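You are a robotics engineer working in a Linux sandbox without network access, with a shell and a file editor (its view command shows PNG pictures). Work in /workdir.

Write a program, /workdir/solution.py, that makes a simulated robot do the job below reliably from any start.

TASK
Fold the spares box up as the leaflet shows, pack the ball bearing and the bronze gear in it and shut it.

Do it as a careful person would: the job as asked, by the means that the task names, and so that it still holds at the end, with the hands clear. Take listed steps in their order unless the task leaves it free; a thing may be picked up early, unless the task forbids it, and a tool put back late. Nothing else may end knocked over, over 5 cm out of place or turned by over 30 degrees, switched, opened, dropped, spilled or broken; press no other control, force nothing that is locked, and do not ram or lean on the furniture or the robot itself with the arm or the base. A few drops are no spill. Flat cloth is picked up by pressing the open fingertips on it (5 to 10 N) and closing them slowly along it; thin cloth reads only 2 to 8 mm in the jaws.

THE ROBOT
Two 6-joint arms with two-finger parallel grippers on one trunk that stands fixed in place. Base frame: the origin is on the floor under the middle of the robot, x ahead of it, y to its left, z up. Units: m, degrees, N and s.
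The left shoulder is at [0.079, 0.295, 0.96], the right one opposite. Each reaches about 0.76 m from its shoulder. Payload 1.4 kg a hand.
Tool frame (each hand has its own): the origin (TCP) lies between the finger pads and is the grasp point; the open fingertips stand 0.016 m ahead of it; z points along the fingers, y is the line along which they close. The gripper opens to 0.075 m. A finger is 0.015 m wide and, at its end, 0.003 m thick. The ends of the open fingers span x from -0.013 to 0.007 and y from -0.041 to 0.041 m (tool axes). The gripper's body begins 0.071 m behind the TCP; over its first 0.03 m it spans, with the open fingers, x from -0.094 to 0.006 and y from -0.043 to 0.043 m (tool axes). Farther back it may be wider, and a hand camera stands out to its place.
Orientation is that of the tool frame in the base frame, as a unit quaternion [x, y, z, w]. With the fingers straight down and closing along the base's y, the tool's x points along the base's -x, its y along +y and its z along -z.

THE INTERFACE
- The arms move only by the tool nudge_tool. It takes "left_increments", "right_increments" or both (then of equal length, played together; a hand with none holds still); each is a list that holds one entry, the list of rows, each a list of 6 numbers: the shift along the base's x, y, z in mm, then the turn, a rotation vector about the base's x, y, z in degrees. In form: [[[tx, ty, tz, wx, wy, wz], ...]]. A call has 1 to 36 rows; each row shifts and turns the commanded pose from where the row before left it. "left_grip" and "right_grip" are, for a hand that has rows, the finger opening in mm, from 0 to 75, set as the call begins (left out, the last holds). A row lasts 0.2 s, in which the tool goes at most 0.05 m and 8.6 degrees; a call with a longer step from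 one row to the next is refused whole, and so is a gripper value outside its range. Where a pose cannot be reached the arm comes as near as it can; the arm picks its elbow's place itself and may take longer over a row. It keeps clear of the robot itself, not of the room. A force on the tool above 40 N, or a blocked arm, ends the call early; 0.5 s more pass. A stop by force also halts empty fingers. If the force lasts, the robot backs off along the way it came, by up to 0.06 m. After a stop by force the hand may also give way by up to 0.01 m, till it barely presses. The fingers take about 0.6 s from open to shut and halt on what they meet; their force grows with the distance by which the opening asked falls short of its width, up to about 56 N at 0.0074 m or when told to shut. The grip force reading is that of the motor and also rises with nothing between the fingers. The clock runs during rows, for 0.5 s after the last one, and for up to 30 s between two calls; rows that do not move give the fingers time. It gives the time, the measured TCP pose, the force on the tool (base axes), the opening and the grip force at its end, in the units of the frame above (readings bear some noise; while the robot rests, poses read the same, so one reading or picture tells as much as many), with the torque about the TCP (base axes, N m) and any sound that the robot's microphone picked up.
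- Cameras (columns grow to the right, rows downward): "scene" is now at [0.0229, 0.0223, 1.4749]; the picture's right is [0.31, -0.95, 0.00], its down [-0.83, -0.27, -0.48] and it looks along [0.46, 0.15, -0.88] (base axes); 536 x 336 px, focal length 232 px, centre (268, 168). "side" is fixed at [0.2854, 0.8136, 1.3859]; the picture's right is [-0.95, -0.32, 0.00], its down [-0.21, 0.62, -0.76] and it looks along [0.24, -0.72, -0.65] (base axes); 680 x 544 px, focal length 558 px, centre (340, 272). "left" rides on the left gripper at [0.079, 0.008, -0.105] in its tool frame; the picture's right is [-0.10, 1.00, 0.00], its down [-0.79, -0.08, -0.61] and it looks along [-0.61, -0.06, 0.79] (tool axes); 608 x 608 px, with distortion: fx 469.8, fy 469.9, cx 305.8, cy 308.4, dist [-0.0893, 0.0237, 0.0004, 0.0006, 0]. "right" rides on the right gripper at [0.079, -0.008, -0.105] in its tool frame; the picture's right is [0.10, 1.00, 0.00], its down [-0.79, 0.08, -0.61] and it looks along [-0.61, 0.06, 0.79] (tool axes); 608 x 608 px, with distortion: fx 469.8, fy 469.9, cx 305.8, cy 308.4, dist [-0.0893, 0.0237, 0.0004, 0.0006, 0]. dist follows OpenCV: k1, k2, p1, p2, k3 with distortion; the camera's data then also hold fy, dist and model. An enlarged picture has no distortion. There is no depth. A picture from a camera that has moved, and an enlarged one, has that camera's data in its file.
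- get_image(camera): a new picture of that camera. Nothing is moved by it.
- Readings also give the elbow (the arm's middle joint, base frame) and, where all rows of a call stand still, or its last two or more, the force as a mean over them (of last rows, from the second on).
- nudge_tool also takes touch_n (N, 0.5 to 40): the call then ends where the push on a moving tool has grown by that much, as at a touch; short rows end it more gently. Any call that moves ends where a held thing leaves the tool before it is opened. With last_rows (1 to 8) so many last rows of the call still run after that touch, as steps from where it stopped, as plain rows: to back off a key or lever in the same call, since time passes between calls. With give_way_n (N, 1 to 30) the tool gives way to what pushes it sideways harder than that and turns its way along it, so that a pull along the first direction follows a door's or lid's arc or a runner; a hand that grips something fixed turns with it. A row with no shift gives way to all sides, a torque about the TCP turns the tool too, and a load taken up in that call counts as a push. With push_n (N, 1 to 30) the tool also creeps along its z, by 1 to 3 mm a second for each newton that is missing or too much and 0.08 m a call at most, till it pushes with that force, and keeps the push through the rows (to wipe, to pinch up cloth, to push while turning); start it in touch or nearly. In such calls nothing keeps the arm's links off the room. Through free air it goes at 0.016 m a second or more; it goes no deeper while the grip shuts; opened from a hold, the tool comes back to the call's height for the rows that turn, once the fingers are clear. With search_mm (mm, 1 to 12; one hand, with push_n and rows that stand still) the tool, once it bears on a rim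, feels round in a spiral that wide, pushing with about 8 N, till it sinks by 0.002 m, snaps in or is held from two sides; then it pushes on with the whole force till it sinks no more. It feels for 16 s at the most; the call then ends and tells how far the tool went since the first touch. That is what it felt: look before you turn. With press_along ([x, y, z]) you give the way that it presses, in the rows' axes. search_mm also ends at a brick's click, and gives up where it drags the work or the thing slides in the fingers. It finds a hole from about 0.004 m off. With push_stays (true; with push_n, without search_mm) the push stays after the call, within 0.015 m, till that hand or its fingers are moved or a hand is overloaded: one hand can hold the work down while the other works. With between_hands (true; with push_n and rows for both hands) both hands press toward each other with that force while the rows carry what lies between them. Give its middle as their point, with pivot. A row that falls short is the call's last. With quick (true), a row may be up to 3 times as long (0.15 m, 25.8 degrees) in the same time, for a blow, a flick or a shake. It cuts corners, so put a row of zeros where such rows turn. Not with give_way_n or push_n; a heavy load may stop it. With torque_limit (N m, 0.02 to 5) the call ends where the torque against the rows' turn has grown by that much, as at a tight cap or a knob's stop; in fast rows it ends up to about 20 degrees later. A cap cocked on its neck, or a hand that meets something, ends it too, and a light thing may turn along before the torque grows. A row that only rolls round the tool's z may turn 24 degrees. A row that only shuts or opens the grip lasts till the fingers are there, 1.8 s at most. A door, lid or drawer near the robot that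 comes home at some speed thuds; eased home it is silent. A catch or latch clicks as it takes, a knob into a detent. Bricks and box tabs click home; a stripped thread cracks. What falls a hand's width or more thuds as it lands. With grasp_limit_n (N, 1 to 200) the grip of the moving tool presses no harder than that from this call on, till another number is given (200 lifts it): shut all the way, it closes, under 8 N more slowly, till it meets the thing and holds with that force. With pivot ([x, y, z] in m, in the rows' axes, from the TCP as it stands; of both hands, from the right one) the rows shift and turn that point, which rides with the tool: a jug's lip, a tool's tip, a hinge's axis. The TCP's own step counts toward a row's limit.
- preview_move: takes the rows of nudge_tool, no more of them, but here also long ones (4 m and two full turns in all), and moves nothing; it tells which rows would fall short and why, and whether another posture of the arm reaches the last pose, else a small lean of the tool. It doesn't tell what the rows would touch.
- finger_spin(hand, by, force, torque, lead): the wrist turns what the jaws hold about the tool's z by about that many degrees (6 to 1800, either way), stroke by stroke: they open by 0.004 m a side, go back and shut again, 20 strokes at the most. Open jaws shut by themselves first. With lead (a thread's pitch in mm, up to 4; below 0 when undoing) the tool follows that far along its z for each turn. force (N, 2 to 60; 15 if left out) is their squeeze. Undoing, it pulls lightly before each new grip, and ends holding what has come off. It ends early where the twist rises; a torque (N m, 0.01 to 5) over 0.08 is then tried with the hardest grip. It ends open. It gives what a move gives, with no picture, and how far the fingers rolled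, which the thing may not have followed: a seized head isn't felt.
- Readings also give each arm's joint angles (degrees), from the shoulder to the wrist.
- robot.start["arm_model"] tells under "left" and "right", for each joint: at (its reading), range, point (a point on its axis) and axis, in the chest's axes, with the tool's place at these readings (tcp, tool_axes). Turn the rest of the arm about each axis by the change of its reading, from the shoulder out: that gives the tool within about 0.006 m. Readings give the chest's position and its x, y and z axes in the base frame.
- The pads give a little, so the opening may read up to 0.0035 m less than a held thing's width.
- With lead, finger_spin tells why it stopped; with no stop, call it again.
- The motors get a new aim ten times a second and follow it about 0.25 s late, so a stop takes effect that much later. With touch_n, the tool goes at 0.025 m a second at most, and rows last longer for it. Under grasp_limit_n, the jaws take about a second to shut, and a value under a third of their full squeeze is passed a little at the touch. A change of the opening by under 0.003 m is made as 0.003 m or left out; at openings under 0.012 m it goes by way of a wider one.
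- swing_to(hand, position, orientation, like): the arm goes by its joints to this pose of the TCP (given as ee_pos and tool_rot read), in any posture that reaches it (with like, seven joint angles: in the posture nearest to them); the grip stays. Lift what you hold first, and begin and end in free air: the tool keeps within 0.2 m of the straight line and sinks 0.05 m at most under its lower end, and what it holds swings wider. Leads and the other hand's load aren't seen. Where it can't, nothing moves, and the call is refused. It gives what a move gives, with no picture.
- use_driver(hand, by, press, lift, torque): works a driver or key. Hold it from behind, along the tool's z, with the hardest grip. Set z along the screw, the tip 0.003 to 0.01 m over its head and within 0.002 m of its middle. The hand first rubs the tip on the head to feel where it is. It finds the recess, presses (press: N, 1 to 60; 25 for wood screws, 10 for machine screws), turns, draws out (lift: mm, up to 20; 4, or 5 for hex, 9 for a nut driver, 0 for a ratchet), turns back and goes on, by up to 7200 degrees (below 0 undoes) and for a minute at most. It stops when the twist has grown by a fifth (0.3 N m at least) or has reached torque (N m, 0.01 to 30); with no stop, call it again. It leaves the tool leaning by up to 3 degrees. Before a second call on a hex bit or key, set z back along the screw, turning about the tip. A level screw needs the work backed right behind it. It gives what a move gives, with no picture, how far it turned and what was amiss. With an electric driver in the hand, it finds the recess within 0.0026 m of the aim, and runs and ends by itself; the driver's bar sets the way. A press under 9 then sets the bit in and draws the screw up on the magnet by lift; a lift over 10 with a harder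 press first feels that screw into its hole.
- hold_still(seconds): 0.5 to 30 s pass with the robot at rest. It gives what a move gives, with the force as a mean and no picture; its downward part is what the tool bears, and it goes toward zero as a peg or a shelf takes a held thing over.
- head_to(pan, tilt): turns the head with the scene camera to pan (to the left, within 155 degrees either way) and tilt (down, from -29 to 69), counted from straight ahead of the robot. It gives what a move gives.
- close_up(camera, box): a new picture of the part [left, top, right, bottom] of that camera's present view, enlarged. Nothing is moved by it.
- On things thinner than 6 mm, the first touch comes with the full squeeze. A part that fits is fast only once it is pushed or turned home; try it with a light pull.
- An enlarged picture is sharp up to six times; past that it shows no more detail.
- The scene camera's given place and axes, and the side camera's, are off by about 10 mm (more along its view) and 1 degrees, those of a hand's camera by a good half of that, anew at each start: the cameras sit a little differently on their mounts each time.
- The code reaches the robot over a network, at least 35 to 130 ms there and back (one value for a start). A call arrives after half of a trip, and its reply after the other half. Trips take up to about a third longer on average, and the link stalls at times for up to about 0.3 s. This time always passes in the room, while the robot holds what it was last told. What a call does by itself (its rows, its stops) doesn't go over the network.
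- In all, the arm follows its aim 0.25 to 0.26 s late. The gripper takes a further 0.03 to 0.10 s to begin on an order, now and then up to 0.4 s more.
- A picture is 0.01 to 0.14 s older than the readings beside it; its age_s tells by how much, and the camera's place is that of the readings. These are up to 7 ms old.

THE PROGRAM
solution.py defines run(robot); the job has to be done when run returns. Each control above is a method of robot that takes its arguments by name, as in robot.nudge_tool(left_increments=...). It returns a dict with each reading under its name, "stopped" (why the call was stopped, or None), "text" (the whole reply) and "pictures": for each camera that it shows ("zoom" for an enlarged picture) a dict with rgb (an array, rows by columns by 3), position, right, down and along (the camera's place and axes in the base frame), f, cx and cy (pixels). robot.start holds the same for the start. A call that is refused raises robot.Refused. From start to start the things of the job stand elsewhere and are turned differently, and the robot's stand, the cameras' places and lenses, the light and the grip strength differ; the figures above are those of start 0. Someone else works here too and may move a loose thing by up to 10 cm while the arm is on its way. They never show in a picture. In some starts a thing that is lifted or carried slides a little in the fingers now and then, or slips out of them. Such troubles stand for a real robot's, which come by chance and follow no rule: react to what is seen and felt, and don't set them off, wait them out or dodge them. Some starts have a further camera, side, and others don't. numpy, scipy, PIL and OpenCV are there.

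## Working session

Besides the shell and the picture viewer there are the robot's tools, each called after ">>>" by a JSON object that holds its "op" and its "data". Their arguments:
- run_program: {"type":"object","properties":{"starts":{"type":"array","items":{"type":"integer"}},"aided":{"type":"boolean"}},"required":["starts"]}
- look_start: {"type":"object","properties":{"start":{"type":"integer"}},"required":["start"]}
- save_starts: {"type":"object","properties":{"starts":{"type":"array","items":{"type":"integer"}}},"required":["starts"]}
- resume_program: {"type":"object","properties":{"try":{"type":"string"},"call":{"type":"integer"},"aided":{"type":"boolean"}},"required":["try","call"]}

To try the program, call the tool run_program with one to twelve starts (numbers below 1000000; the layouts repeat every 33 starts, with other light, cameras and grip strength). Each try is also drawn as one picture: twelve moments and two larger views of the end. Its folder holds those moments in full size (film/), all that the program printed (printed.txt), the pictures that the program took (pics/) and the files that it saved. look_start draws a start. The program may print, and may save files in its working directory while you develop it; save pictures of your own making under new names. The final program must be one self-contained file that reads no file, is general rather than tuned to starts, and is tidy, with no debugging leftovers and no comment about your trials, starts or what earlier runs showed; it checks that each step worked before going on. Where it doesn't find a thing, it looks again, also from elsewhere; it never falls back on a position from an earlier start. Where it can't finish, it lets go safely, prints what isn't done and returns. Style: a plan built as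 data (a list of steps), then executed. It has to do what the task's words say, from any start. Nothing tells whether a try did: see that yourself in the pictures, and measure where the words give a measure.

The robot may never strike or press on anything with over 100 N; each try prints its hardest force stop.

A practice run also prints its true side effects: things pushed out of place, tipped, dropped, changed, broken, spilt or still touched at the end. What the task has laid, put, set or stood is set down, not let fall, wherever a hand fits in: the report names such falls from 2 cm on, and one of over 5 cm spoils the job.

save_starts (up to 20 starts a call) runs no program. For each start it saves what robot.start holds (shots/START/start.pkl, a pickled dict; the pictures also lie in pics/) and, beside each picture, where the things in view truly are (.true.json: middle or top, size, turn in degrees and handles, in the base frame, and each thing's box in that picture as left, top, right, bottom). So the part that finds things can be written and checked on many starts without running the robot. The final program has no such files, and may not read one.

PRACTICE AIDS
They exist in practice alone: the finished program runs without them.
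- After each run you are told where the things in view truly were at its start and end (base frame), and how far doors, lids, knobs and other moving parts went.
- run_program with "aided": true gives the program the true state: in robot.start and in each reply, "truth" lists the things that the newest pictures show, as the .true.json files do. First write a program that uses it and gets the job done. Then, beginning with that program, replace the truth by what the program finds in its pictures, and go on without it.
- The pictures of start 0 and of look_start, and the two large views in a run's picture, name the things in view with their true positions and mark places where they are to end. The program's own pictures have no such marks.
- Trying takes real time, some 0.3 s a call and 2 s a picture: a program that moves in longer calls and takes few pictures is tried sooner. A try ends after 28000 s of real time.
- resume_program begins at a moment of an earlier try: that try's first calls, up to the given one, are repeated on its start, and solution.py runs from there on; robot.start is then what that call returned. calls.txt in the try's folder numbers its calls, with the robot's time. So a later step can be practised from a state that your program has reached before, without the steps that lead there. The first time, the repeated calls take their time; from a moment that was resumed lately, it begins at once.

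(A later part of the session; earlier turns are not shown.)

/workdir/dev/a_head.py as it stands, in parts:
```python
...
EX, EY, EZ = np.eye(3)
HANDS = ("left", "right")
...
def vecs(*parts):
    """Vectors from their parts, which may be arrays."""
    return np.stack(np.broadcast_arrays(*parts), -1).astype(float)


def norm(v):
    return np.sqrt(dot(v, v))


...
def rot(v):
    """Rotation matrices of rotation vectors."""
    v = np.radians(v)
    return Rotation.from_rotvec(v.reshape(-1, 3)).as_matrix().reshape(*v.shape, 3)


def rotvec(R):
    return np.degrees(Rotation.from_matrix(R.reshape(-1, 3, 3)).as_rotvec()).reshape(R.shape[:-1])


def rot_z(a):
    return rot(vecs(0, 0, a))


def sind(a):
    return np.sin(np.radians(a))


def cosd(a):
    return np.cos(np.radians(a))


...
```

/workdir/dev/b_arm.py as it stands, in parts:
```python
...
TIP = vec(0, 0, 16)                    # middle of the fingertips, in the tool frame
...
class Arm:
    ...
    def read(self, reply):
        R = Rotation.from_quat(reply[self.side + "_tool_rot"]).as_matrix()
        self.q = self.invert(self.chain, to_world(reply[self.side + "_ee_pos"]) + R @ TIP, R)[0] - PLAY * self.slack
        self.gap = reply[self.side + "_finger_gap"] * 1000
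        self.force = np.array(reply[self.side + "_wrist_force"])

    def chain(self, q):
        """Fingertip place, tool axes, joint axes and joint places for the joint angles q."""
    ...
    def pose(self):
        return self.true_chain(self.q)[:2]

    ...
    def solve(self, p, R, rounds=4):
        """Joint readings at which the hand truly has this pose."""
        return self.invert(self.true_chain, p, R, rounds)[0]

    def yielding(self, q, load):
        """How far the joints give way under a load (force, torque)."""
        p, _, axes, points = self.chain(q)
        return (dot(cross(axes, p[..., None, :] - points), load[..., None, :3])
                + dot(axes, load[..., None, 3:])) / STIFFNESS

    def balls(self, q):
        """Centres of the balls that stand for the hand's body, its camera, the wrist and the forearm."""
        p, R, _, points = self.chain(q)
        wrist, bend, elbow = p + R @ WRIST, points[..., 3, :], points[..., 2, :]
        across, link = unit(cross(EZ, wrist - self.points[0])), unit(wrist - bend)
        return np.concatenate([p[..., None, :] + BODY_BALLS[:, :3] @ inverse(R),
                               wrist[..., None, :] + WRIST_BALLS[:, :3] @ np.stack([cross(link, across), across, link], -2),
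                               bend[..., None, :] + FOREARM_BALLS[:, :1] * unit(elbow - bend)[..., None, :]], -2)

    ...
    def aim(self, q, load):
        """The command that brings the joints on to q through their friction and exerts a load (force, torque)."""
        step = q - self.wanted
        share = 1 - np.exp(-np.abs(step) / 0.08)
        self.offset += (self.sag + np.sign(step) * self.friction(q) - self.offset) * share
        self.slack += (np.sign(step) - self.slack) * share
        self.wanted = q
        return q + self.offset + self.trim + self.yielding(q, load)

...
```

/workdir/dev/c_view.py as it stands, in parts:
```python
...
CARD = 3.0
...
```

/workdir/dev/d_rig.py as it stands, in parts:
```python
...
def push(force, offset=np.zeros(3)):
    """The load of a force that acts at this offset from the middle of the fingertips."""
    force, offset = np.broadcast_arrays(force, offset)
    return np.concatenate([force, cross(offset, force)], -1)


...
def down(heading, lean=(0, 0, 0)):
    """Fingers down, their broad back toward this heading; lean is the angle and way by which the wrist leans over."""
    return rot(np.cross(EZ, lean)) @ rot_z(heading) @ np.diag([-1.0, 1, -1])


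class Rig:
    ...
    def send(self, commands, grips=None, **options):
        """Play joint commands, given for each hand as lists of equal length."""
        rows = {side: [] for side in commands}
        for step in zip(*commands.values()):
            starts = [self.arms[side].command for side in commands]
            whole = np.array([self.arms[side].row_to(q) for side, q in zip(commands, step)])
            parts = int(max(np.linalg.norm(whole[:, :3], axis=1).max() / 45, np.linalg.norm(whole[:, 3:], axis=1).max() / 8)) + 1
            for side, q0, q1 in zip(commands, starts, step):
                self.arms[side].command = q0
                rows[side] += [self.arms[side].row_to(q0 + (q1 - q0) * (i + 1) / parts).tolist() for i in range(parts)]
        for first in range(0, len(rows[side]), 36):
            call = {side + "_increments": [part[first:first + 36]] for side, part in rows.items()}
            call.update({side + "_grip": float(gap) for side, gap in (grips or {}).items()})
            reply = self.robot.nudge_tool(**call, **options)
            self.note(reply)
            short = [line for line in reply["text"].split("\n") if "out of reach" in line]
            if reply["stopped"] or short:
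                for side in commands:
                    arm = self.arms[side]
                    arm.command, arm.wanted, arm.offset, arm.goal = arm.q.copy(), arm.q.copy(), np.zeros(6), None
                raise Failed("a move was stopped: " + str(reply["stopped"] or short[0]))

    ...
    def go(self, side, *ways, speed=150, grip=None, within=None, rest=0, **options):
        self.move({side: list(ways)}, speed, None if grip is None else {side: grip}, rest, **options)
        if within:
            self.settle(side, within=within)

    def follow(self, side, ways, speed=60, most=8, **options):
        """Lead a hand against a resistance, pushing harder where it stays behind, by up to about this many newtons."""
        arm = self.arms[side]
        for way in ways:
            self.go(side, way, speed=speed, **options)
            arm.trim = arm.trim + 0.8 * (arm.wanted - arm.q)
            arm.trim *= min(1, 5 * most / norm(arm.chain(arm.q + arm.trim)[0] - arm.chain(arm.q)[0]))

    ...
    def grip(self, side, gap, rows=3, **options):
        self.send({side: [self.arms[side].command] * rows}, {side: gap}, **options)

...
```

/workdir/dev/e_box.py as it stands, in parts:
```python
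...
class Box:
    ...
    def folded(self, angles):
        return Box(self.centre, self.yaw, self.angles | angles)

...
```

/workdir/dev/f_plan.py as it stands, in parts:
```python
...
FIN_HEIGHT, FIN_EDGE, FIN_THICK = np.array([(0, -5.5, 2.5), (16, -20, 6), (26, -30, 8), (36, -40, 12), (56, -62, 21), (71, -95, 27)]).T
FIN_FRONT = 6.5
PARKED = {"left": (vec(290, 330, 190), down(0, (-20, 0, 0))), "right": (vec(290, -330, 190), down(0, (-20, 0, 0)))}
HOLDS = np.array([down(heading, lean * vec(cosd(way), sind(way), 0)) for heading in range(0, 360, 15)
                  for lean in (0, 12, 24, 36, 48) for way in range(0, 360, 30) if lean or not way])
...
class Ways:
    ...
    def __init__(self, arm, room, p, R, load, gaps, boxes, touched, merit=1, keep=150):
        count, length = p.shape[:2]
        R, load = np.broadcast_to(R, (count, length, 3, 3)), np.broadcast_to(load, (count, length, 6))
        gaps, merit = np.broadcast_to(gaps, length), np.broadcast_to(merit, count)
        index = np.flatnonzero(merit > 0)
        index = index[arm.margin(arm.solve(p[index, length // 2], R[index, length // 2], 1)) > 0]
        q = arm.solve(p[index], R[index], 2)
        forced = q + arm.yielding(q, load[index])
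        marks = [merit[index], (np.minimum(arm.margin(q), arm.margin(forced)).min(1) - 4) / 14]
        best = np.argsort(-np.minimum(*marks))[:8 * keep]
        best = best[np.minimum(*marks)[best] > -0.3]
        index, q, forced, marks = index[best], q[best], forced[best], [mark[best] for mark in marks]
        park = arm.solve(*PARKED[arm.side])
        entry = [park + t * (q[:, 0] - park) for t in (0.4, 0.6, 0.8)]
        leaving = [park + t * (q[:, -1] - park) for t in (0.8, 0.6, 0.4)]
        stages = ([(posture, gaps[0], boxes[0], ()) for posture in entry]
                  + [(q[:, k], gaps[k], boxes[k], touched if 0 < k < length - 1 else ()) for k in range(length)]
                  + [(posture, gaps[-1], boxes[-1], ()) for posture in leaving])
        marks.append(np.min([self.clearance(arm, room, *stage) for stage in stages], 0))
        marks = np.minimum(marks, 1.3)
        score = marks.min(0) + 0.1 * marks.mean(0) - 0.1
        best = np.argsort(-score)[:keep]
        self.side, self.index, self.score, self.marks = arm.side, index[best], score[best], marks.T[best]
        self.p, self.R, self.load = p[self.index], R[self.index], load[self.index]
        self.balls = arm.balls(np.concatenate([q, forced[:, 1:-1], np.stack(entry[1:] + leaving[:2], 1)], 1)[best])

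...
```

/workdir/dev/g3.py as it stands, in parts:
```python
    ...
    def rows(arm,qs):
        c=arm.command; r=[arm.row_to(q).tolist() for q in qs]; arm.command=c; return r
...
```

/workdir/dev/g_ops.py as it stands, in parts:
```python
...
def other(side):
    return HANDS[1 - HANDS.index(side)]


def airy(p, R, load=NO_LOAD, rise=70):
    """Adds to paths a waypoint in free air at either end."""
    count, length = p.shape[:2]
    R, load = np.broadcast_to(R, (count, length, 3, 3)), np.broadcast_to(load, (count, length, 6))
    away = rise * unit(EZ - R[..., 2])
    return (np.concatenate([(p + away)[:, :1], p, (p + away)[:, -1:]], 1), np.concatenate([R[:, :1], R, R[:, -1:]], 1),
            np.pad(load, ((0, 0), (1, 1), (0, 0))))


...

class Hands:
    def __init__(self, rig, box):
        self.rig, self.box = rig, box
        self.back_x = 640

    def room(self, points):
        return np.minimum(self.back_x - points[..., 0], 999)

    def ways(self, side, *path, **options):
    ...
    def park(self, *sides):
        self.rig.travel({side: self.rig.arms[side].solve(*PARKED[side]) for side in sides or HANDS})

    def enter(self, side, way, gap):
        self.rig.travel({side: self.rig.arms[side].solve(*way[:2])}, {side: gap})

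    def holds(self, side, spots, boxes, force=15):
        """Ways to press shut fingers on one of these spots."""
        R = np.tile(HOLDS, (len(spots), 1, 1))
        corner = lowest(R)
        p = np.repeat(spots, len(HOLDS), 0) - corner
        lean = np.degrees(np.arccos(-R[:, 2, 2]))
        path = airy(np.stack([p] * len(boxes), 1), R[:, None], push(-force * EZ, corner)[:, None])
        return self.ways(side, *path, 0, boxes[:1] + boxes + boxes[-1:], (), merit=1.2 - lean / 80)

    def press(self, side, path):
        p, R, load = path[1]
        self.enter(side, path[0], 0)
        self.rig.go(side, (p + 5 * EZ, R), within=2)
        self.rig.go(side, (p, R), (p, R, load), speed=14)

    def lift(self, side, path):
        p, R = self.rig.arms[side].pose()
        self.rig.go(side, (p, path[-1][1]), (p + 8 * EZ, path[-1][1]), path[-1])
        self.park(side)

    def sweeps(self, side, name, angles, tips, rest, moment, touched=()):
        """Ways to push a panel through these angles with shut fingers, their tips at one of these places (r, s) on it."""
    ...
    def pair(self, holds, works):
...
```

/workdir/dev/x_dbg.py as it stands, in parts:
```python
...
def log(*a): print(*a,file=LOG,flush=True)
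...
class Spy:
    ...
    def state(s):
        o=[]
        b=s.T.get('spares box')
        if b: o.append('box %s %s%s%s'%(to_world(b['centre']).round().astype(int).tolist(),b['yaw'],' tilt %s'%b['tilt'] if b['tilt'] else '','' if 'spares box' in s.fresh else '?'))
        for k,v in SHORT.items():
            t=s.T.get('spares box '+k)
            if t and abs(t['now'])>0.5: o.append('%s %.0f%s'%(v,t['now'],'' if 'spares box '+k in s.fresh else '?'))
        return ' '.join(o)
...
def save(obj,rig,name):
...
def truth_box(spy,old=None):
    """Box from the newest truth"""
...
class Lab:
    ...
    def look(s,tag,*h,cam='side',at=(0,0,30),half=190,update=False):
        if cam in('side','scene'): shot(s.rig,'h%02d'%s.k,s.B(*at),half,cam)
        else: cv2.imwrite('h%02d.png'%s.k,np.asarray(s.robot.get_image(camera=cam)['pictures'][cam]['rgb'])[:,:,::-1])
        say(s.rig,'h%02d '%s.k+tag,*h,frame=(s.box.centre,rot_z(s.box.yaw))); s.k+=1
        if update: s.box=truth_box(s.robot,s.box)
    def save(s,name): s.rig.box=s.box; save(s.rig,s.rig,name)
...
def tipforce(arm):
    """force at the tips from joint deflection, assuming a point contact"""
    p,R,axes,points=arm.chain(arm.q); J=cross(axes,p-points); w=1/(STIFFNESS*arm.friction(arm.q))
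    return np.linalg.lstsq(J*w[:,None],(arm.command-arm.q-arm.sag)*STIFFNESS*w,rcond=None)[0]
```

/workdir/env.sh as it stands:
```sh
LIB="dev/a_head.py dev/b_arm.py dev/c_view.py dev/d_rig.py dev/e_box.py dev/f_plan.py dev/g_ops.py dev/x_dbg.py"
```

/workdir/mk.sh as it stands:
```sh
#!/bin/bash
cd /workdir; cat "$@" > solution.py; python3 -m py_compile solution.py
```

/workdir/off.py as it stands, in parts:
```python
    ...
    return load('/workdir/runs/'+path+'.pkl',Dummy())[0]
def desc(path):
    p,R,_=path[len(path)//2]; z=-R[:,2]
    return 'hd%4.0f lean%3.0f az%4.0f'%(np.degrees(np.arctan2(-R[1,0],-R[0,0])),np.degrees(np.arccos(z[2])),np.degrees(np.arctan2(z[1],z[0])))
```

```bash
cd /workdir; python3 - <<'E'
s=open('dev/g_ops.py').read().rstrip()
s=s.replace("lean = np.degrees(np.arccos(-R[:, 2, 2]))","lean = leaning(R)")
s=s.replace("def airy(",'''def leaning(R):
    return np.degrees(np.arccos(np.clip(-R[..., 2, 2], -1, 1)))


def airy(''',1)
s=s.replace("class Hands:",'''def pinching(box, name, inside, s, R, roll, gap, force):
    """Waypoints of open jaws whose inner finger presses inside a crease, while the outer one is rolled up round it."""
    origin, axes = box.crease(name)
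    R = rot(-roll * axes[:, 1]) @ R
    across = R[..., 1] * np.sign(R[..., 1] @ axes[:, 0])[..., None]
    corner = R[..., 0] * np.where(R[..., 2, :1] > 0, FIN_EDGE[0], FIN_FRONT)
    p = origin + vecs(-inside, s, CARD / 2 - corner[..., 2] - 2.5 * sind(-abs(roll))) @ axes.T + across * gap / 2
    return p, R, push(-force * EZ, corner - across * gap / 2 * (1 if roll > -2 else 0.4))


class Hands:''')
s+='''

    def pinch(self, name, length, places, crease=None, touched=()):
        """One stroke of the jaws: one finger holds the card down inside the crease, the other lifts the panel by its edge."""
        rig, box, crease = self.rig, self.box, crease or name
        rest, inside = self.box.angles[name], 69 - length
        first = -3 if rest < 8 else 0
        s, heading, lean = [a.ravel() for a in np.meshgrid(places, (90, -90), np.arange(-24, 25, 6))]
        level = box.crease(crease)[1] @ rot(vecs(lean, 0, 0)) @ rot_z(heading) @ down(0)
        choices = []
        for side in HANDS:
            for top in (20, 28, 36, 42):
                rolls = first, top / 2, top
                path = [pinching(box, crease, inside, s, level, roll, gap, 19) for roll, gap in zip(rolls, (75, 68, 55))]
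                boxes = [box.folded({name: rest + 1.5 * roll}) for roll in (0, 0, top / 2, top, 0)]
                ways = self.ways(side, *airy(*[np.stack(part, 1) for part in zip(*path)]), (75, 75, 68, 55, 70), boxes,
                                 (name, *touched), merit=1.2 - np.abs(lean) / 60 - np.abs(s) / 200, keep=1)
                if len(ways.score):
                    choices.append((min(ways.score[0], 0.5) + ways.score[0] / 5 + top / 100, ways.score[0], side, top, ways.index[0], ways.path(0)))
        _, score, side, top, i, path = max(choices, key=lambda choice: choice[0])
        log('pinch', name, side, 'score %.2f top %d lean %d s %d' % (score, top, lean[i], s[i]))
        arm = rig.arms[side]

        def at(roll, gap, force=19, rise=0):
            p, R, load = pinching(box, crease, inside, s[i], level[i], roll, gap, force)
            return p + rise * EZ, R, load

        def st(tag):
            o, C = box.crease(crease); p, R = arm.pose(); y = R[:, 1] * np.sign(R[:, 1] @ C[:, 0])
            a, b = [C.T @ (p + k * y * arm.gap / 2 - o) + [0, 0, 1.5] for k in (-1, 1)]
            trace.append('%s A%.0f,%.0f B%.0f,%.0f F%.0f' % (tag, a[0], a[2], b[0], b[2], arm.force[2]))
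        trace = []
        self.enter(side, path[0], 75)
        rig.go(side, at(first, 75, 0, 5), within=1.5)
        rig.go(side, at(first, 75, 0), at(first, 75, 12), speed=12); st('land')
        rig.go(side, at(first, inside + length * cosd(rest), 14), grip=0, grasp_limit_n=4, rest=4); st('touch')
        rig.go(side, at(first, arm.gap))
        rig.grip(side, 0, 2, grasp_limit_n=12); st('sq')
        for roll, squeeze in zip((8, 16, (16 + top) / 2, top), (12, 10, 7, 7)):
            if arm.gap < 25:
                break
            rig.go(side, at(roll, arm.gap - 3), speed=25, grasp_limit_n=squeeze); st(roll)
        roll = min(roll, top)
        while arm.gap < 62:
            rig.go(side, at(roll, arm.gap + 14), grip=arm.gap + 14, grasp_limit_n=200)
        rig.go(side, at(roll / 2, 75), grip=75, grasp_limit_n=200); st('open')
        rig.go(side, at(roll / 2, 75, 0), at(roll / 2, 75, 0, 10), (path[-1][0], at(roll / 2, 75)[1]))
        self.park(side)
        log('   ', ' | '.join(trace))

    def sweep(self, name, top, tips, spots, moment, touched=(), need=0.3):
        rig, rest = self.rig, self.box.angles[name]
        angles = np.linspace(rest, top, 2 + int((top - rest) / 24))
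        choice = self.pair(lambda side: self.holds(side, spots, [self.box]),
                           lambda side: self.sweeps(side, name, angles, tips, max(rest, 0.57 * top), moment, touched))
        if choice[0] < need:
            log('no sweep', name, '%.2f' % choice[0])
            return False
        _, side, hold, work = choice[:4]
        log('sweep', name, side, '%.2f' % choice[0], desc(hold), '|', desc(work))
        arm = rig.arms[side]
        self.press(other(side), hold)
        self.enter(side, work[0], 0)
        rig.go(side, work[1], within=1.5)
        rig.go(side, work[2], speed=40)
        o, C = self.box.crease(name); trace = []
        for angle, way in zip(angles[1:], work[3:-3]):
            rig.follow(side, [way])
            rig.robot.get_image(camera=side) if self.spy else 0
            trace.append('%.0f:%.0f e%s' % (angle, rig.robot.T['spares box ' + name]['now'], np.round(C.T @ (arm.pose()[0] - way[0])).astype(int)))
        rig.follow(side, [way])
        if self.spy: self.spy('top')
        log('   ', ' '.join(trace), tipforce(arm))
        arm.trim = np.zeros(6)
        rig.go(side, *work[-3:], speed=80)
        self.park(side)
        self.lift(other(side), hold)
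        return True


'''
open('dev/g_ops.py','w').write(s)
s=open('dev/x_dbg.py').read()
s+='''def desc(path):
    p,R=path[len(path)//2][:2]; z=-R[:,2]
    return 'hd%4.0f lean%3.0f az%4.0f'%(np.degrees(np.arctan2(-R[1,0],-R[0,0])),leaning(R),np.degrees(np.arctan2(z[1],z[0])))
def lab(robot,path):
    L=Lab(robot,path); H=Hands(L.rig,L.box); H.spy=lambda tag: L.look(tag)
    def see(tag):
        L.robot.get_image(camera='scene'); L.box=H.box=truth_box(L.robot,L.box); log(L.robot.n,'%.0f'%L.robot.clock,tag,L.robot.state())
    return L,H,see
'''
open('dev/x_dbg.py','w').write(s)
E
cat > dev/g5.py <<'E'
def run(robot):
    L,H,see=lab(robot,'017_start6/drag')
    try:
        p,R=L.rig.arms['left'].pose(); H.park(); see('start')
        for name,sg in(('right side',-1),('left side',1)):
            for k in range(6):
                rest=H.box.angles[name]
                if rest>80: break
                spots=[H.box.at('base',sg*x,y,3) for x,y in((45,0),(15,0),(45,25),(45,-25))]
                if rest<18 or not H.sweep(name,152,[(37,0),(37,20),(37,-20)],spots,220): H.pinch(name,45,(0,25,-25))
                see(name)
        L.save('sides')
    except Failed as e: log('FAILED',e); L.look('f')
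E
. env.sh; ./mk.sh $LIB dev/g5.py
```

```text
(no output)
```

>>> {"op": "resume_program", "data": {"try": "017_start6", "call": 62, "aided": true}}

```text
start 6: the program ran to its end; ended at 128 s after 13 calls; force stops 0; side effects: spares box is still touched; picture: runs/033_start6/film.png
truly, at the start (base frame, m): spares box middle [0.448, 0.044, 0.741], turned -16.0 degrees; ball bearing middle [0.58, -0.178, 0.749], turned -97.0 degrees; spares box inside top [0.449, 0.046, 0.743], turned -16.0 degrees; bronze gear middle [0.361, -0.182, 0.748], turned 30.0 degrees; spares box left side middle [0.353, 0.072, 0.741], turned to 0.0 degrees (shut 90.0, open 0.0); spares box left back ear middle [0.382, 0.167, 0.741], turned to 0.0 degrees (shut 90.0, open 0.0); spares box inner wall middle [0.406, -0.101, 0.741], turned to 0.0 degrees (shut 90.0, open 0.0); spares box left front ear middle [0.325, -0.026, 0.741], turned to -0.0 degrees (shut 90.0, open 0.0); spares box wall top middle [0.413, -0.076, 0.741], turned to -0.0 degrees (shut 90.0, open 0.0); spares box front wall middle [0.42, -0.051, 0.741], turned to -0.0 degrees (shut 90.0, open 0.0); spares box back wall middle [0.477, 0.139, 0.741], turned to -0.0 degrees (shut 90.0, open 0.0); spares box left lid wing middle [0.419, 0.257, 0.741], turned to 0.0 degrees (shut 90.0, open 0.0); spares box right front ear middle [0.515, -0.082, 0.741], turned to -0.0 degrees (shut 90.0, open 0.0); spares box lid middle [0.503, 0.229, 0.741], turned to 0.0 degrees (shut 90.0, open 0.0); spares box right side middle [0.544, 0.016, 0.741], turned to 0.0 degrees (shut 90.0, open 0.0); spares box right back ear middle [0.571, 0.111, 0.741], turned to 0.0 degrees (shut 90.0, open 0.0)
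truly, at the end (base frame, m): spares box middle [0.41, 0.125, 0.741], turned -18.0 degrees; ball bearing middle [0.58, -0.178, 0.749], turned -97.0 degrees; spares box inside top [0.41, 0.127, 0.743], turned -18.0 degrees; bronze gear middle [0.361, -0.182, 0.748], turned 30.0 degrees; spares box right side middle [0.504, 0.094, 0.743], turned to 4.6 degrees (shut 90.0, open 0.0); spares box right front ear middle [0.472, -0.003, 0.743], turned to 0.0 degrees (shut 90.0, open 0.0); spares box front wall middle [0.378, 0.031, 0.742], turned to 0.2 degrees (shut 90.0, open 0.0); spares box wall top middle [0.37, 0.006, 0.742], turned to -0.0 degrees (shut 90.0, open 0.0); spares box right back ear middle [0.534, 0.188, 0.743], turned to 0.3 degrees (shut 90.0, open 0.0); spares box back wall middle [0.441, 0.219, 0.742], turned to 0.1 degrees (shut 90.0, open 0.0); spares box inner wall middle [0.362, -0.018, 0.742], turned to -0.0 degrees (shut 90.0, open 0.0); spares box left side middle [0.315, 0.156, 0.742], turned to 0.3 degrees (shut 90.0, open 0.0); spares box left front ear middle [0.284, 0.06, 0.742], turned to 0.2 degrees (shut 90.0, open 0.0); spares box left back ear middle [0.347, 0.25, 0.742], turned to 0.3 degrees (shut 90.0, open 0.0); spares box right lid wing middle [0.556, 0.283, 0.742], turned to 0.0 degrees (shut 90.0, open 0.0); spares box lid middle [0.47, 0.309, 0.742], turned to -0.1 degrees (shut 90.0, open 0.0)
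truly, parts that move: spares box left side turns from 90 (shut) to 0 (open) degrees: 0 at the start, 0 to 0.3 on the way, 0.3 at the end; spares box left back ear turns from 90 (shut) to 0 (open) degrees: 0 at the start, 0 to 0.3 on the way, 0.3 at the end; spares box inner wall turns from 90 (shut) to 0 (open) degrees: 0 at the start, 0 to 0 on the way, -0 at the end; spares box left front ear turns from 90 (shut) to 0 (open) degrees: -0 at the start, -0 to 0.2 on the way, 0.2 at the end; spares box wall top turns from 90 (shut) to 0 (open) degrees: -0 at the start, -0 to -0 on the way, -0 at the end; spares box front wall turns from 90 (shut) to 0 (open) degrees: -0 at the start, -0 to 0.2 on the way, 0.2 at the end; spares box back wall turns from 90 (shut) to 0 (open) degrees: -0 at the start, -0 to 0.1 on the way, 0.1 at the end; spares box left lid wing turns from 90 (shut) to 0 (open) degrees: 0 at the start, 0 to 0 on the way, 0 at the end
```

```bash
cd /workdir; sed -i 's/cut -c1-190/cut -c1-260/' L; ./L; cat $(ls -d runs/* | tail -1)/printed.txt | tail
```

```text
/workdir/runs/033_start6
64 107 start box [409, 123, 1] -19.0
pinch right side left score 0.90 top 42 lean -6 s -25
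   ## STOPPED stopped in row 5 (left hand): the arm was blocked (hand on something outside); the commanded pose is now the measured one
FAILED a move was stopped: stopped in row 5 (left hand): the arm was blocked (hand on something outside); the commanded pose is now the measured one
 75 128.4 h00 f box [410, 125, 1] -18.0 RS 5
```

```bash
cd /workdir; python3 - <<'E'
s=open('dev/d_rig.py').read()
s=s.replace('''            short = [line''','''            for side in commands:
                arm = self.arms[side]; (pc, Rc), (pm, Rm) = arm.chain(arm.command)[:2], arm.chain(arm.q)[:2]
                if DEBUG and norm(pc - pm) > 40: log('      lag', self.robot.n, side, pc - Rc @ TIP - pm + Rm @ TIP, '%.0f mm %.1f deg' % (norm(pc - Rc @ TIP - pm + Rm @ TIP), norm(rotvec(Rc @ Rm.T))), arm.command - arm.q, arm.force, len(rows[side]))
            short = [line''')
open('dev/d_rig.py','w').write(s)
E
echo 'DEBUG=0' >> dev/x_dbg.py; sed -i '1i DEBUG=1' dev/g5.py;  . env.sh; ./mk.sh $LIB dev/g5.py
```

```text
(no output)
```

>>> {"op": "resume_program", "data": {"try": "017_start6", "call": 62, "aided": true}}

```text
start 6: the program ran to its end; ended at 161 s after 27 calls; force stops 0; side effects: spares box is still touched; picture: runs/034_start6/film.png
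truly, at the start (base frame, m): spares box middle [0.448, 0.044, 0.741], turned -16.0 degrees; ball bearing middle [0.58, -0.178, 0.749], turned -97.0 degrees; spares box inside top [0.449, 0.046, 0.743], turned -16.0 degrees; bronze gear middle [0.361, -0.182, 0.748], turned 30.0 degrees; spares box left side middle [0.353, 0.072, 0.741], turned to 0.0 degrees (shut 90.0, open 0.0); spares box left back ear middle [0.382, 0.167, 0.741], turned to 0.0 degrees (shut 90.0, open 0.0); spares box inner wall middle [0.406, -0.101, 0.741], turned to 0.0 degrees (shut 90.0, open 0.0); spares box left front ear middle [0.325, -0.026, 0.741], turned to -0.0 degrees (shut 90.0, open 0.0); spares box wall top middle [0.413, -0.076, 0.741], turned to -0.0 degrees (shut 90.0, open 0.0); spares box front wall middle [0.42, -0.051, 0.741], turned to -0.0 degrees (shut 90.0, open 0.0); spares box back wall middle [0.477, 0.139, 0.741], turned to -0.0 degrees (shut 90.0, open 0.0); spares box left lid wing middle [0.419, 0.257, 0.741], turned to 0.0 degrees (shut 90.0, open 0.0); spares box right front ear middle [0.515, -0.082, 0.741], turned to -0.0 degrees (shut 90.0, open 0.0); spares box lid middle [0.503, 0.229, 0.741], turned to 0.0 degrees (shut 90.0, open 0.0); spares box right side middle [0.544, 0.016, 0.741], turned to 0.0 degrees (shut 90.0, open 0.0); spares box right back ear middle [0.571, 0.111, 0.741], turned to 0.0 degrees (shut 90.0, open 0.0)
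truly, at the end (base frame, m): spares box middle [0.405, 0.129, 0.741], turned -19.0 degrees; ball bearing middle [0.58, -0.178, 0.749], turned -97.0 degrees; spares box inside top [0.405, 0.131, 0.743], turned -19.0 degrees; bronze gear middle [0.361, -0.182, 0.748], turned 30.0 degrees; spares box right side middle [0.498, 0.097, 0.743], turned to 2.9 degrees (shut 90.0, open 0.0); spares box right front ear middle [0.465, 0.001, 0.743], turned to 0.1 degrees (shut 90.0, open 0.0); spares box front wall middle [0.372, 0.035, 0.742], turned to 0.2 degrees (shut 90.0, open 0.0); spares box right back ear middle [0.53, 0.191, 0.743], turned to 0.3 degrees (shut 90.0, open 0.0); spares box wall top middle [0.364, 0.011, 0.742], turned to -0.0 degrees (shut 90.0, open 0.0); spares box back wall middle [0.437, 0.223, 0.742], turned to 0.1 degrees (shut 90.0, open 0.0); spares box inner wall middle [0.356, -0.013, 0.742], turned to -0.0 degrees (shut 90.0, open 0.0); spares box left side middle [0.311, 0.162, 0.742], turned to 0.2 degrees (shut 90.0, open 0.0); spares box left front ear middle [0.278, 0.065, 0.742], turned to 0.1 degrees (shut 90.0, open 0.0); spares box left back ear middle [0.343, 0.255, 0.742], turned to 0.2 degrees (shut 90.0, open 0.0); spares box right lid wing middle [0.553, 0.286, 0.742], turned to 0.1 degrees (shut 90.0, open 0.0); spares box lid middle [0.467, 0.312, 0.742], turned to -0.1 degrees (shut 90.0, open 0.0)
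truly, parts that move: spares box left side turns from 90 (shut) to 0 (open) degrees: 0 at the start, 0 to 0.2 on the way, 0.2 at the end; spares box left back ear turns from 90 (shut) to 0 (open) degrees: 0 at the start, 0 to 0.3 on the way, 0.2 at the end; spares box inner wall turns from 90 (shut) to 0 (open) degrees: 0 at the start, 0 to 0 on the way, -0 at the end; spares box left front ear turns from 90 (shut) to 0 (open) degrees: -0 at the start, -0 to 0.1 on the way, 0.1 at the end; spares box wall top turns from 90 (shut) to 0 (open) degrees: -0 at the start, -0 to -0 on the way, -0 at the end; spares box front wall turns from 90 (shut) to 0 (open) degrees: -0 at the start, -0 to 0.2 on the way, 0.2 at the end; spares box back wall turns from 90 (shut) to 0 (open) degrees: -0 at the start, -0 to 0.1 on the way, 0.1 at the end; spares box left lid wing turns from 90 (shut) to 0 (open) degrees: 0 at the start, 0 to 0 on the way, 0 at the end
```

```bash
cd /workdir; ./L
```

```text
/workdir/runs/034_start6
64 107 start box [409, 123, 1] -19.0
pinch right side left score 0.90 top 42 lean -6 s -25
      lag 67 left [-19.3  16.4 -56.7] 62 mm 6.3 deg [ 0.4  5.5  2.5 -3.2  3.9  1. ] [-5.   3.3 16.5] 10
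      lag 69 left [-21.9  23.4 -48.7] 58 mm 8.2 deg [ 0.4  4.1  3.2 -1.5  5.7  0.9] [ 1.5  0.6 15. ] 5
      lag 70 left [-23.2  23.9 -49.1] 59 mm 8.3 deg [ 0.4  4.3  2.9 -1.   5.6  0.4] [ 2.4 -0.7 13.7] 2
      lag 71 left [-29.2  25.9 -43.7] 59 mm 8.9 deg [ 0.4  3.7  3.   0.3  5.4 -0.2] [ 0.6  0.7 13.6] 5
      lag 72 left [-69.4  41.4 -48.5] 94 mm 17.0 deg [ 0.6  3.   4.3  8.8  5.2 -0.9] [ 5.2 -1.2 11.1] 5
      lag 73 left [-73.1  45.3 -65.8] 108 mm 18.8 deg [ 0.   6.3  3.   8.8  4.7 -1.9] [ 0.7 -0.6 16.9] 4
      lag 74 left [-69.8  44.8 -66.8] 106 mm 18.0 deg [-0.2  6.2  3.3  7.7  4.6 -2.2] [-0.9 -0.6 17.5] 4
      lag 75 left [-66.3  44.3 -67.8] 105 mm 17.2 deg [-0.4  6.2  3.3  7.   4.5 -2.5] [-0.7 -0.5 18. ] 4
      lag 76 left [-48.7  35.6 -66.2] 90 mm 13.2 deg [-0.3  6.7  2.5  3.3  4.2 -2.2] [-0.4  1.1 19.4] 5
    land A-25,4 B49,-1 F16 | touch A-15,3 B45,1 F12 | sq A-13,2 B44,1 F14 | 8 A-5,3 B4,4 F14 | open A-9,2 B65,16 F19
79 141 right side box [411, 124, 2] -19.0 RS 1?
pinch right side left score 0.88 top 42 lean -6 s -25
      lag 82 left [-18.3  17.2 -55.4] 61 mm 5.8 deg [-0.2  5.5  2.4 -3.   2.7  1. ] [-3.4  2.1 15.6] 10
      lag 84 left [-19.9  22.  -47.8] 56 mm 6.9 deg [ 0.1  3.8  3.7 -2.5  4.7  0.9] [ 4.  -1.7 15.9] 5
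      lag 85 left [-22.1  23.5 -48.4] 58 mm 7.5 deg [ 0.   4.1  3.1 -1.4  4.7  0.5] [ 2.3 -0.3 12.6] 2
      lag 86 left [-39.5  31.  -46.5] 68 mm 11.4 deg [ 0.4  3.8  3.1  3.   5.8 -0.4] [ 1.3 -1.3 13.8] 5
      lag 87 left [-57.8  37.5 -46.5] 83 mm 14.8 deg [ 0.4  3.3  3.7  6.8  5.3 -0.9] [ 3.4 -1.4 11.6] 5
   ## STOPPED stopped in row 5 (left hand): the arm was blocked (hand on something outside); the commanded pose is now the measured one
      lag 88 left [-89.6  46.8 -64.7] 120 mm 21.4 deg [ 0.7  3.8  4.9 12.1  4.5 -2. ] [-1.3  0.6  5.3] 5
FAILED a move was stopped: stopped in row 5 (left hand): the arm was blocked (hand on something outside); the commanded pose is now the measured one
 89 160.9 h00 f box [405, 129, 1] -19.0 RS 3
```

```bash
cd /workdir; python3 - <<'E'
s=open('dev/b_arm.py').read()
s=s.replace("share = 1 - np.exp(-np.abs(step) / 0.08)","share = 1 - np.exp(-np.abs(step) / (0.08 if load[2] > -8 else 0.3))")
s=s.replace('''    def balls(self''','''    def lag(self, q, load):
        """How far the command lies from the tool's centre under a load."""
        (p0, R0), (p1, R1) = self.chain(q)[:2], self.chain(q + self.yielding(q, load))[:2]
        return norm(p1 - p0 - (R1 - R0) @ TIP)

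    def balls(self''')
open('dev/b_arm.py','w').write(s)
s=open('dev/f_plan.py').read()
s=s.replace(".min(1) - 4) / 14]",".min(1) - 4) / 14,\n                 (MOST_LAG - arm.lag(q, load[index]).max(1)) / 15]")
s=s.replace("FIN_FRONT = 6.5\n","FIN_FRONT = 6.5\nMOST_LAG = 92                          # a command farther from the tool counts as a blocked arm\n")
open('dev/f_plan.py','w').write(s)
s=open('dev/g_ops.py').read()
a=s.index('def pinching('); b=s.index('class Hands')
s=s[:a]+'''def pinching(pivot, axes, R, roll, gap, force, share=1.0, lift=0):
    """Waypoints of open jaws whose inner finger presses on the pivot, while the outer one is rolled up round it."""
    R = rot(-roll * axes[:, 1]) @ R
    across = R[..., 1] * np.sign(R[..., 1] @ axes[:, 0])[..., None] * gap / 2
    corner = R[..., 0] * np.where(R[..., 2, :1] > 0, FIN_EDGE[0], FIN_FRONT)
    p = pivot + across + (2.5 * sind(max(roll, 0)) - corner[..., 2:]) * EZ
    return p, R, push(-force * EZ, corner + across * (1 - 2 * share)) + push(lift * EZ, across) - push(lift * EZ, -across)


'''+s[b:]
a=s.index('    def pinch('); b=s.index('    def sweep(')
s=s[:a]+'''    def pinch(self, name, length, places, crease=None, touched=(), most=42):
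        """One stroke of the jaws: one finger holds the card down inside the crease, the other lifts the panel by its edge."""
        rig, rest, inside = self.rig, self.box.angles[name], 70 - length
        origin, axes = self.box.crease(crease or name)
        flat = rest < 7
        s, heading, lean = [a.ravel() for a in np.meshgrid(places, (90, -90), np.arange(-24, 25, 6))]
        level = axes @ rot(vecs(lean, 0, 0)) @ rot_z(heading) @ down(0)
        pivots = origin + vecs(-inside, s, CARD / 2) @ axes.T
        choices = []
        for side in HANDS:
            for top in [top for top in (18, 26, 34, 42) if top <= most]:
                path = [pinching(pivots, axes, level, *stage) for stage in ((0, 75, 16), (11, 68, 16), (top, 58, 11))]
                boxes = [self.box.folded({name: rest + 1.5 * roll}) for roll in (0, 0, 11, top, 0)]
                ways = self.ways(side, *airy(*[np.stack(part, 1) for part in zip(*path)]), (75, 75, 68, 58, 70), boxes,
                                 (name, *touched), merit=1.2 - np.abs(lean) / 60 - np.abs(s) / 200, keep=1)
                if len(ways.score):
                    choices.append((min(ways.score[0], 0.4) + ways.score[0] / 3 + top / 120, ways.score[0], side, top, ways.index[0], ways.path(0)))
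        _, score, side, top, i, path = max(choices, key=lambda choice: choice[0])
        log('pinch', name, side, 'score %.2f top %d lean %d s %d' % (score, top, lean[i], s[i]))
        arm, pivot, level = rig.arms[side], pivots[i], level[i]

        def at(roll, gap, share=1.0, lift=0, force=21, rise=0):
            p, R, load = pinching(pivot, axes, level, roll, gap, 10, share, lift)
            force = min(force, 10 * MOST_LAG / arm.lag(arm.solve(p, R), load))
            return pinching(pivot + rise * EZ, axes, level, roll, gap, force, share, lift)

        def follow_pivot():
            p, R = arm.pose()
            finger = p - R[:, 1] * np.sign(R[:, 1] @ axes[:, 0]) * arm.gap / 2
            return pivot + axes[:, 0] * ((finger - pivot) @ axes[:, 0])

        def st(tag):
            p, R = arm.pose(); y = R[:, 1] * np.sign(R[:, 1] @ axes[:, 0])
            a, b = [axes.T @ (p + k * y * arm.gap / 2 - origin) + [0, 0, 1.5] for k in (-1, 1)]
            trace.append('%s A%.0f,%.1f B%.0f,%.1f F%.0f/%.0f' % (tag, a[0], a[2], b[0], b[2], arm.force[2], -arm.goal[2][2]))
        trace = []
        roll, share = (-2.3, 0.65) if flat else (0, 1)
        self.enter(side, path[0], 75)
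        rig.go(side, at(roll, 75, force=0, rise=5), within=1.5)
        rig.go(side, at(roll, 75, force=0), at(roll, 75, share, force=18), speed=12); st('land')
        width = inside + length * cosd(rest)
        rig.grip(side, width - 7, 5, grasp_limit_n=6); st('touch')
        for roll, squeeze, lift in ((2, 7, 2), (11, 11, 4), ((11 + top) / 2, 8, 4), (top, 6.5, 3)):
            pivot = follow_pivot()
            rig.go(side, at(roll, arm.gap - roll / 12, 1, lift), grip=max(arm.gap - 12, 10), speed=25, grasp_limit_n=squeeze); st(roll)
        while arm.gap < 58:
            pivot = follow_pivot()
            rig.go(side, at(roll, arm.gap + 14), grip=arm.gap + 14, grasp_limit_n=200)
        rig.go(side, at(roll / 2, 75), grip=75, grasp_limit_n=200); st('open')
        rig.go(side, at(roll / 2, 75, force=0), at(roll / 2, 75, force=0, rise=10), (path[-1][0], at(roll / 2, 75)[1]))
        self.park(side)
        log('   ', '|'.join(trace))

'''+s[b:]
open('dev/g_ops.py','w').write(s)
E
sed -i '1d' dev/g5.py;  . env.sh; ./mk.sh $LIB dev/g5.py
```

```text
(no output)
```

>>> {"op": "resume_program", "data": {"try": "017_start6", "call": 62, "aided": true}}

```text
start 6: the program ran to its end; ended at 443 s after 147 calls; force stops 0; side effects: spares box is still touched; picture: runs/035_start6/film.png
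truly, at the start (base frame, m): spares box middle [0.448, 0.044, 0.741], turned -16.0 degrees; ball bearing middle [0.58, -0.178, 0.749], turned -97.0 degrees; spares box inside top [0.449, 0.046, 0.743], turned -16.0 degrees; bronze gear middle [0.361, -0.182, 0.748], turned 30.0 degrees; spares box left side middle [0.353, 0.072, 0.741], turned to 0.0 degrees (shut 90.0, open 0.0); spares box left back ear middle [0.382, 0.167, 0.741], turned to 0.0 degrees (shut 90.0, open 0.0); spares box inner wall middle [0.406, -0.101, 0.741], turned to 0.0 degrees (shut 90.0, open 0.0); spares box left front ear middle [0.325, -0.026, 0.741], turned to -0.0 degrees (shut 90.0, open 0.0); spares box wall top middle [0.413, -0.076, 0.741], turned to -0.0 degrees (shut 90.0, open 0.0); spares box front wall middle [0.42, -0.051, 0.741], turned to -0.0 degrees (shut 90.0, open 0.0); spares box back wall middle [0.477, 0.139, 0.741], turned to -0.0 degrees (shut 90.0, open 0.0); spares box left lid wing middle [0.419, 0.257, 0.741], turned to 0.0 degrees (shut 90.0, open 0.0); spares box right front ear middle [0.515, -0.082, 0.741], turned to -0.0 degrees (shut 90.0, open 0.0); spares box lid middle [0.503, 0.229, 0.741], turned to 0.0 degrees (shut 90.0, open 0.0); spares box right side middle [0.544, 0.016, 0.741], turned to 0.0 degrees (shut 90.0, open 0.0); spares box right back ear middle [0.571, 0.111, 0.741], turned to 0.0 degrees (shut 90.0, open 0.0)
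truly, at the end (base frame, m): spares box middle [0.376, 0.145, 0.741], turned -17.0 degrees; ball bearing middle [0.58, -0.178, 0.749], turned -97.0 degrees; spares box inside top [0.377, 0.147, 0.743], turned -17.0 degrees; bronze gear middle [0.361, -0.182, 0.748], turned 30.0 degrees; spares box right side middle [0.456, 0.122, 0.763], turned to 73.4 degrees (shut 90.0, open 0.0); spares box left front ear middle [0.254, 0.075, 0.751], turned to 0.3 degrees (shut 90.0, open 0.0); spares box left side middle [0.283, 0.173, 0.751], turned to 24.5 degrees (shut 90.0, open 0.0); spares box right back ear middle [0.484, 0.216, 0.763], turned to -1.2 degrees (shut 90.0, open 0.0); spares box back wall middle [0.404, 0.241, 0.741], turned to 0.1 degrees (shut 90.0, open 0.0); spares box right front ear middle [0.427, 0.024, 0.763], turned to -1.1 degrees (shut 90.0, open 0.0); spares box front wall middle [0.348, 0.05, 0.742], turned to 0.2 degrees (shut 90.0, open 0.0); spares box wall top middle [0.341, 0.025, 0.742], turned to -0.1 degrees (shut 90.0, open 0.0); spares box inner wall middle [0.333, 0.001, 0.742], turned to -0.1 degrees (shut 90.0, open 0.0); spares box left back ear middle [0.311, 0.268, 0.751], turned to 0.4 degrees (shut 90.0, open 0.0); spares box lid middle [0.431, 0.331, 0.742], turned to -0.1 degrees (shut 90.0, open 0.0); spares box right lid wing middle [0.517, 0.308, 0.742], turned to 0.2 degrees (shut 90.0, open 0.0)
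truly, parts that move: spares box left side turns from 90 (shut) to 0 (open) degrees: 0 at the start, 0 to 50.8 on the way, 24.5 at the end; spares box left back ear turns from 90 (shut) to 0 (open) degrees: 0 at the start, 0 to 0.4 on the way, 0.4 at the end; spares box inner wall turns from 90 (shut) to 0 (open) degrees: 0 at the start, -0.1 to 0 on the way, -0.1 at the end; spares box left front ear turns from 90 (shut) to 0 (open) degrees: -0 at the start, -0 to 0.4 on the way, 0.3 at the end; spares box wall top turns from 90 (shut) to 0 (open) degrees: -0 at the start, -0.1 to -0 on the way, -0.1 at the end; spares box front wall turns from 90 (shut) to 0 (open) degrees: -0 at the start, -0 to 0.6 on the way, 0.2 at the end; spares box back wall turns from 90 (shut) to 0 (open) degrees: -0 at the start, -0 to 0.2 on the way, 0.1 at the end; spares box left lid wing turns from 90 (shut) to 0 (open) degrees: 0 at the start, 0 to 0.2 on the way, 0.2 at the end
```

```bash
cd /workdir; ./L; cat $(ls -d runs/* | tail -1)/printed.txt | tail
```

```text
/workdir/runs/035_start6
64 107 start box [409, 123, 1] -19.0
pinch right side left score 1.22 top 42 lean 0 s 0
    land A-26,1.1 B48,-2.2 F22/18|touch A-24,0.9 B46,-2.1 F22/18|2 A-23,1.7 B46,4.2 F18/21|11 A-22,2.0 B36,12.8 F18/21|26.5 A-23,3.5 B18,22.6 F13/17|42 A-23,5.1 B2,27.4 F12/12|open A-23,2.4 B47,28.0 F19/18
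78 143 right side box [413, 123, 1] -19.0 RS 1?
pinch right side left score 1.22 top 42 lean 0 s 0
    land A-26,1.1 B48,-2.2 F23/18|touch A-23,0.9 B46,-2.1 F21/18|2 A-23,1.4 B46,4.0 F18/21|11 A-21,2.1 B42,14.3 F17/21|26.5 A-23,3.2 B24,25.7 F13/17|42 A-26,5.4 B5,32.5 F9/12|open A-27,2.2 B43,28.2 F19/18
92 178 right side box [413, 125, 1] -18.0 RS 9?
pinch right side left score 1.22 top 42 lean 0 s 0
    land A-29,1.1 B46,0.1 F20/18|touch A-22,1.0 B41,0.4 F22/18|2 A-21,1.4 B41,4.3 F18/21|11 A-15,2.3 B35,12.7 F16/21|26.5 A-13,3.6 B24,22.1 F11/16|42 A-15,4.9 B16,32.5 F13/12|open A-14,2.1 B55,28.4 F18/17
106 210 right side box [403, 130, 1] -18.0 RS 19
no sweep right side -9.00
pinch right side left score 1.22 top 42 lean 0 s 0
    land A-27,1.4 B48,1.1 F23/18|touch A-26,1.2 B41,0.1 F22/18|2 A-25,1.7 B40,4.7 F17/21|11 A-19,2.6 B35,14.0 F15/21|26.5 A-15,3.5 B23,22.7 F12/17|42 A-19,5.4 B11,32.2 F17/12|open A-19,2.2 B51,28.2 F20/18
120 246 right side box [389, 137, 1] -17.0 RS 25
no sweep right side -9.00
pinch right side left score 1.22 top 42 lean 0 s 0
    land A-28,1.5 B47,0.9 F22/18|touch A-24,1.5 B38,0.5 F21/18|2 A-24,2.2 B37,4.5 F17/21|11 A-18,2.6 B31,12.8 F16/21|26.5 A-16,3.8 B19,21.1 F11/17|42 A-16,6.2 B11,30.7 F15/12|open A-17,2.6 B53,28.7 F20/18
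136 282 right side box [379, 143, 1] -17.0 RS 33
sweep right side left 0.30 hd 108 lean 24 az-120 | hd  75 lean 12 az -90
155 310.4 h00 top box [378, 143, 1] -17.0 RS 135 RBE -2 RFE -2
    57:69 e[-10   0   0] 81:94 e[-12   0  -7] 104:98 e[ 1  0 -1] 128:109 e[9 0 2] 152:134 e[8 0 5] [-2.2  0.4 -6.8]
160 326 right side box [379, 144, 1] -17.0 RS 74 RBE -1 RFE -1?
pinch left side right score 0.66 top 42 lean -24 s 25
    land A-24,1.5 B50,-1.3 F23/18|touch A-22,1.5 B48,-1.1 F23/18|2 A-22,2.6 B47,3.7 F21/18|11 A-21,2.8 B37,14.1 F20/19|26.5 A-22,3.0 B20,23.4 F22/20|42 A-24,2.9 B2,25.6 F20/18|open A-23,3.4 B47,29.5 F17/20
174 359 left side box [376, 145, 1] -17.0 RS 74 RBE -1 RFE -1?
pinch left side right score 0.66 top 42 lean -24 s 25
    land A-26,2.0 B49,-3.2 F23/18|touch A-25,2.1 B48,-3.1 F22/18|2 A-22,2.6 B38,4.2 F20/18|11 A-20,2.9 B26,11.4 F20/19|26.5 A-22,2.9 B10,18.9 F20/20|42 A-24,2.7 B-5,19.5 F20/18|open A-23,3.4 B47,29.4 F17/20
189 394 left side box [372, 146, 1] -17.0 RS 74 RBE -1 RFE -1?
pinch left side right score 0.67 top 42 lean -24 s 25
    land A-28,2.4 B47,-3.9 F20/18|touch A-25,2.2 B44,-3.9 F20/18|2 A-23,2.3 B46,3.9 F21/18|11 A-22,2.8 B43,14.3 F20/19|26.5 A-18,3.0 B32,28.2 F21/20|42 A-8,2.2 B23,31.0 F19/19|open A-6,3.4 B63,29.2 F17/20
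203 427 left side box [376, 145, 1] -17.0 RS 73 LS 24 RBE -1 RFE -1?
sweep left side right 0.94 hd  75 lean  0 az-180 | hd  86 lean 48 az-150
FAILED a move was stopped: right hand out of reach, approached as far as the arm can: row 17 (row 17: the arm would meet the robot's body; short by 0.021 m and 2.0 degrees)
209 442.7 h01 f box [376, 145, 1] -17.0 RS 73 LS 24 RBE -1 RFE -1
```

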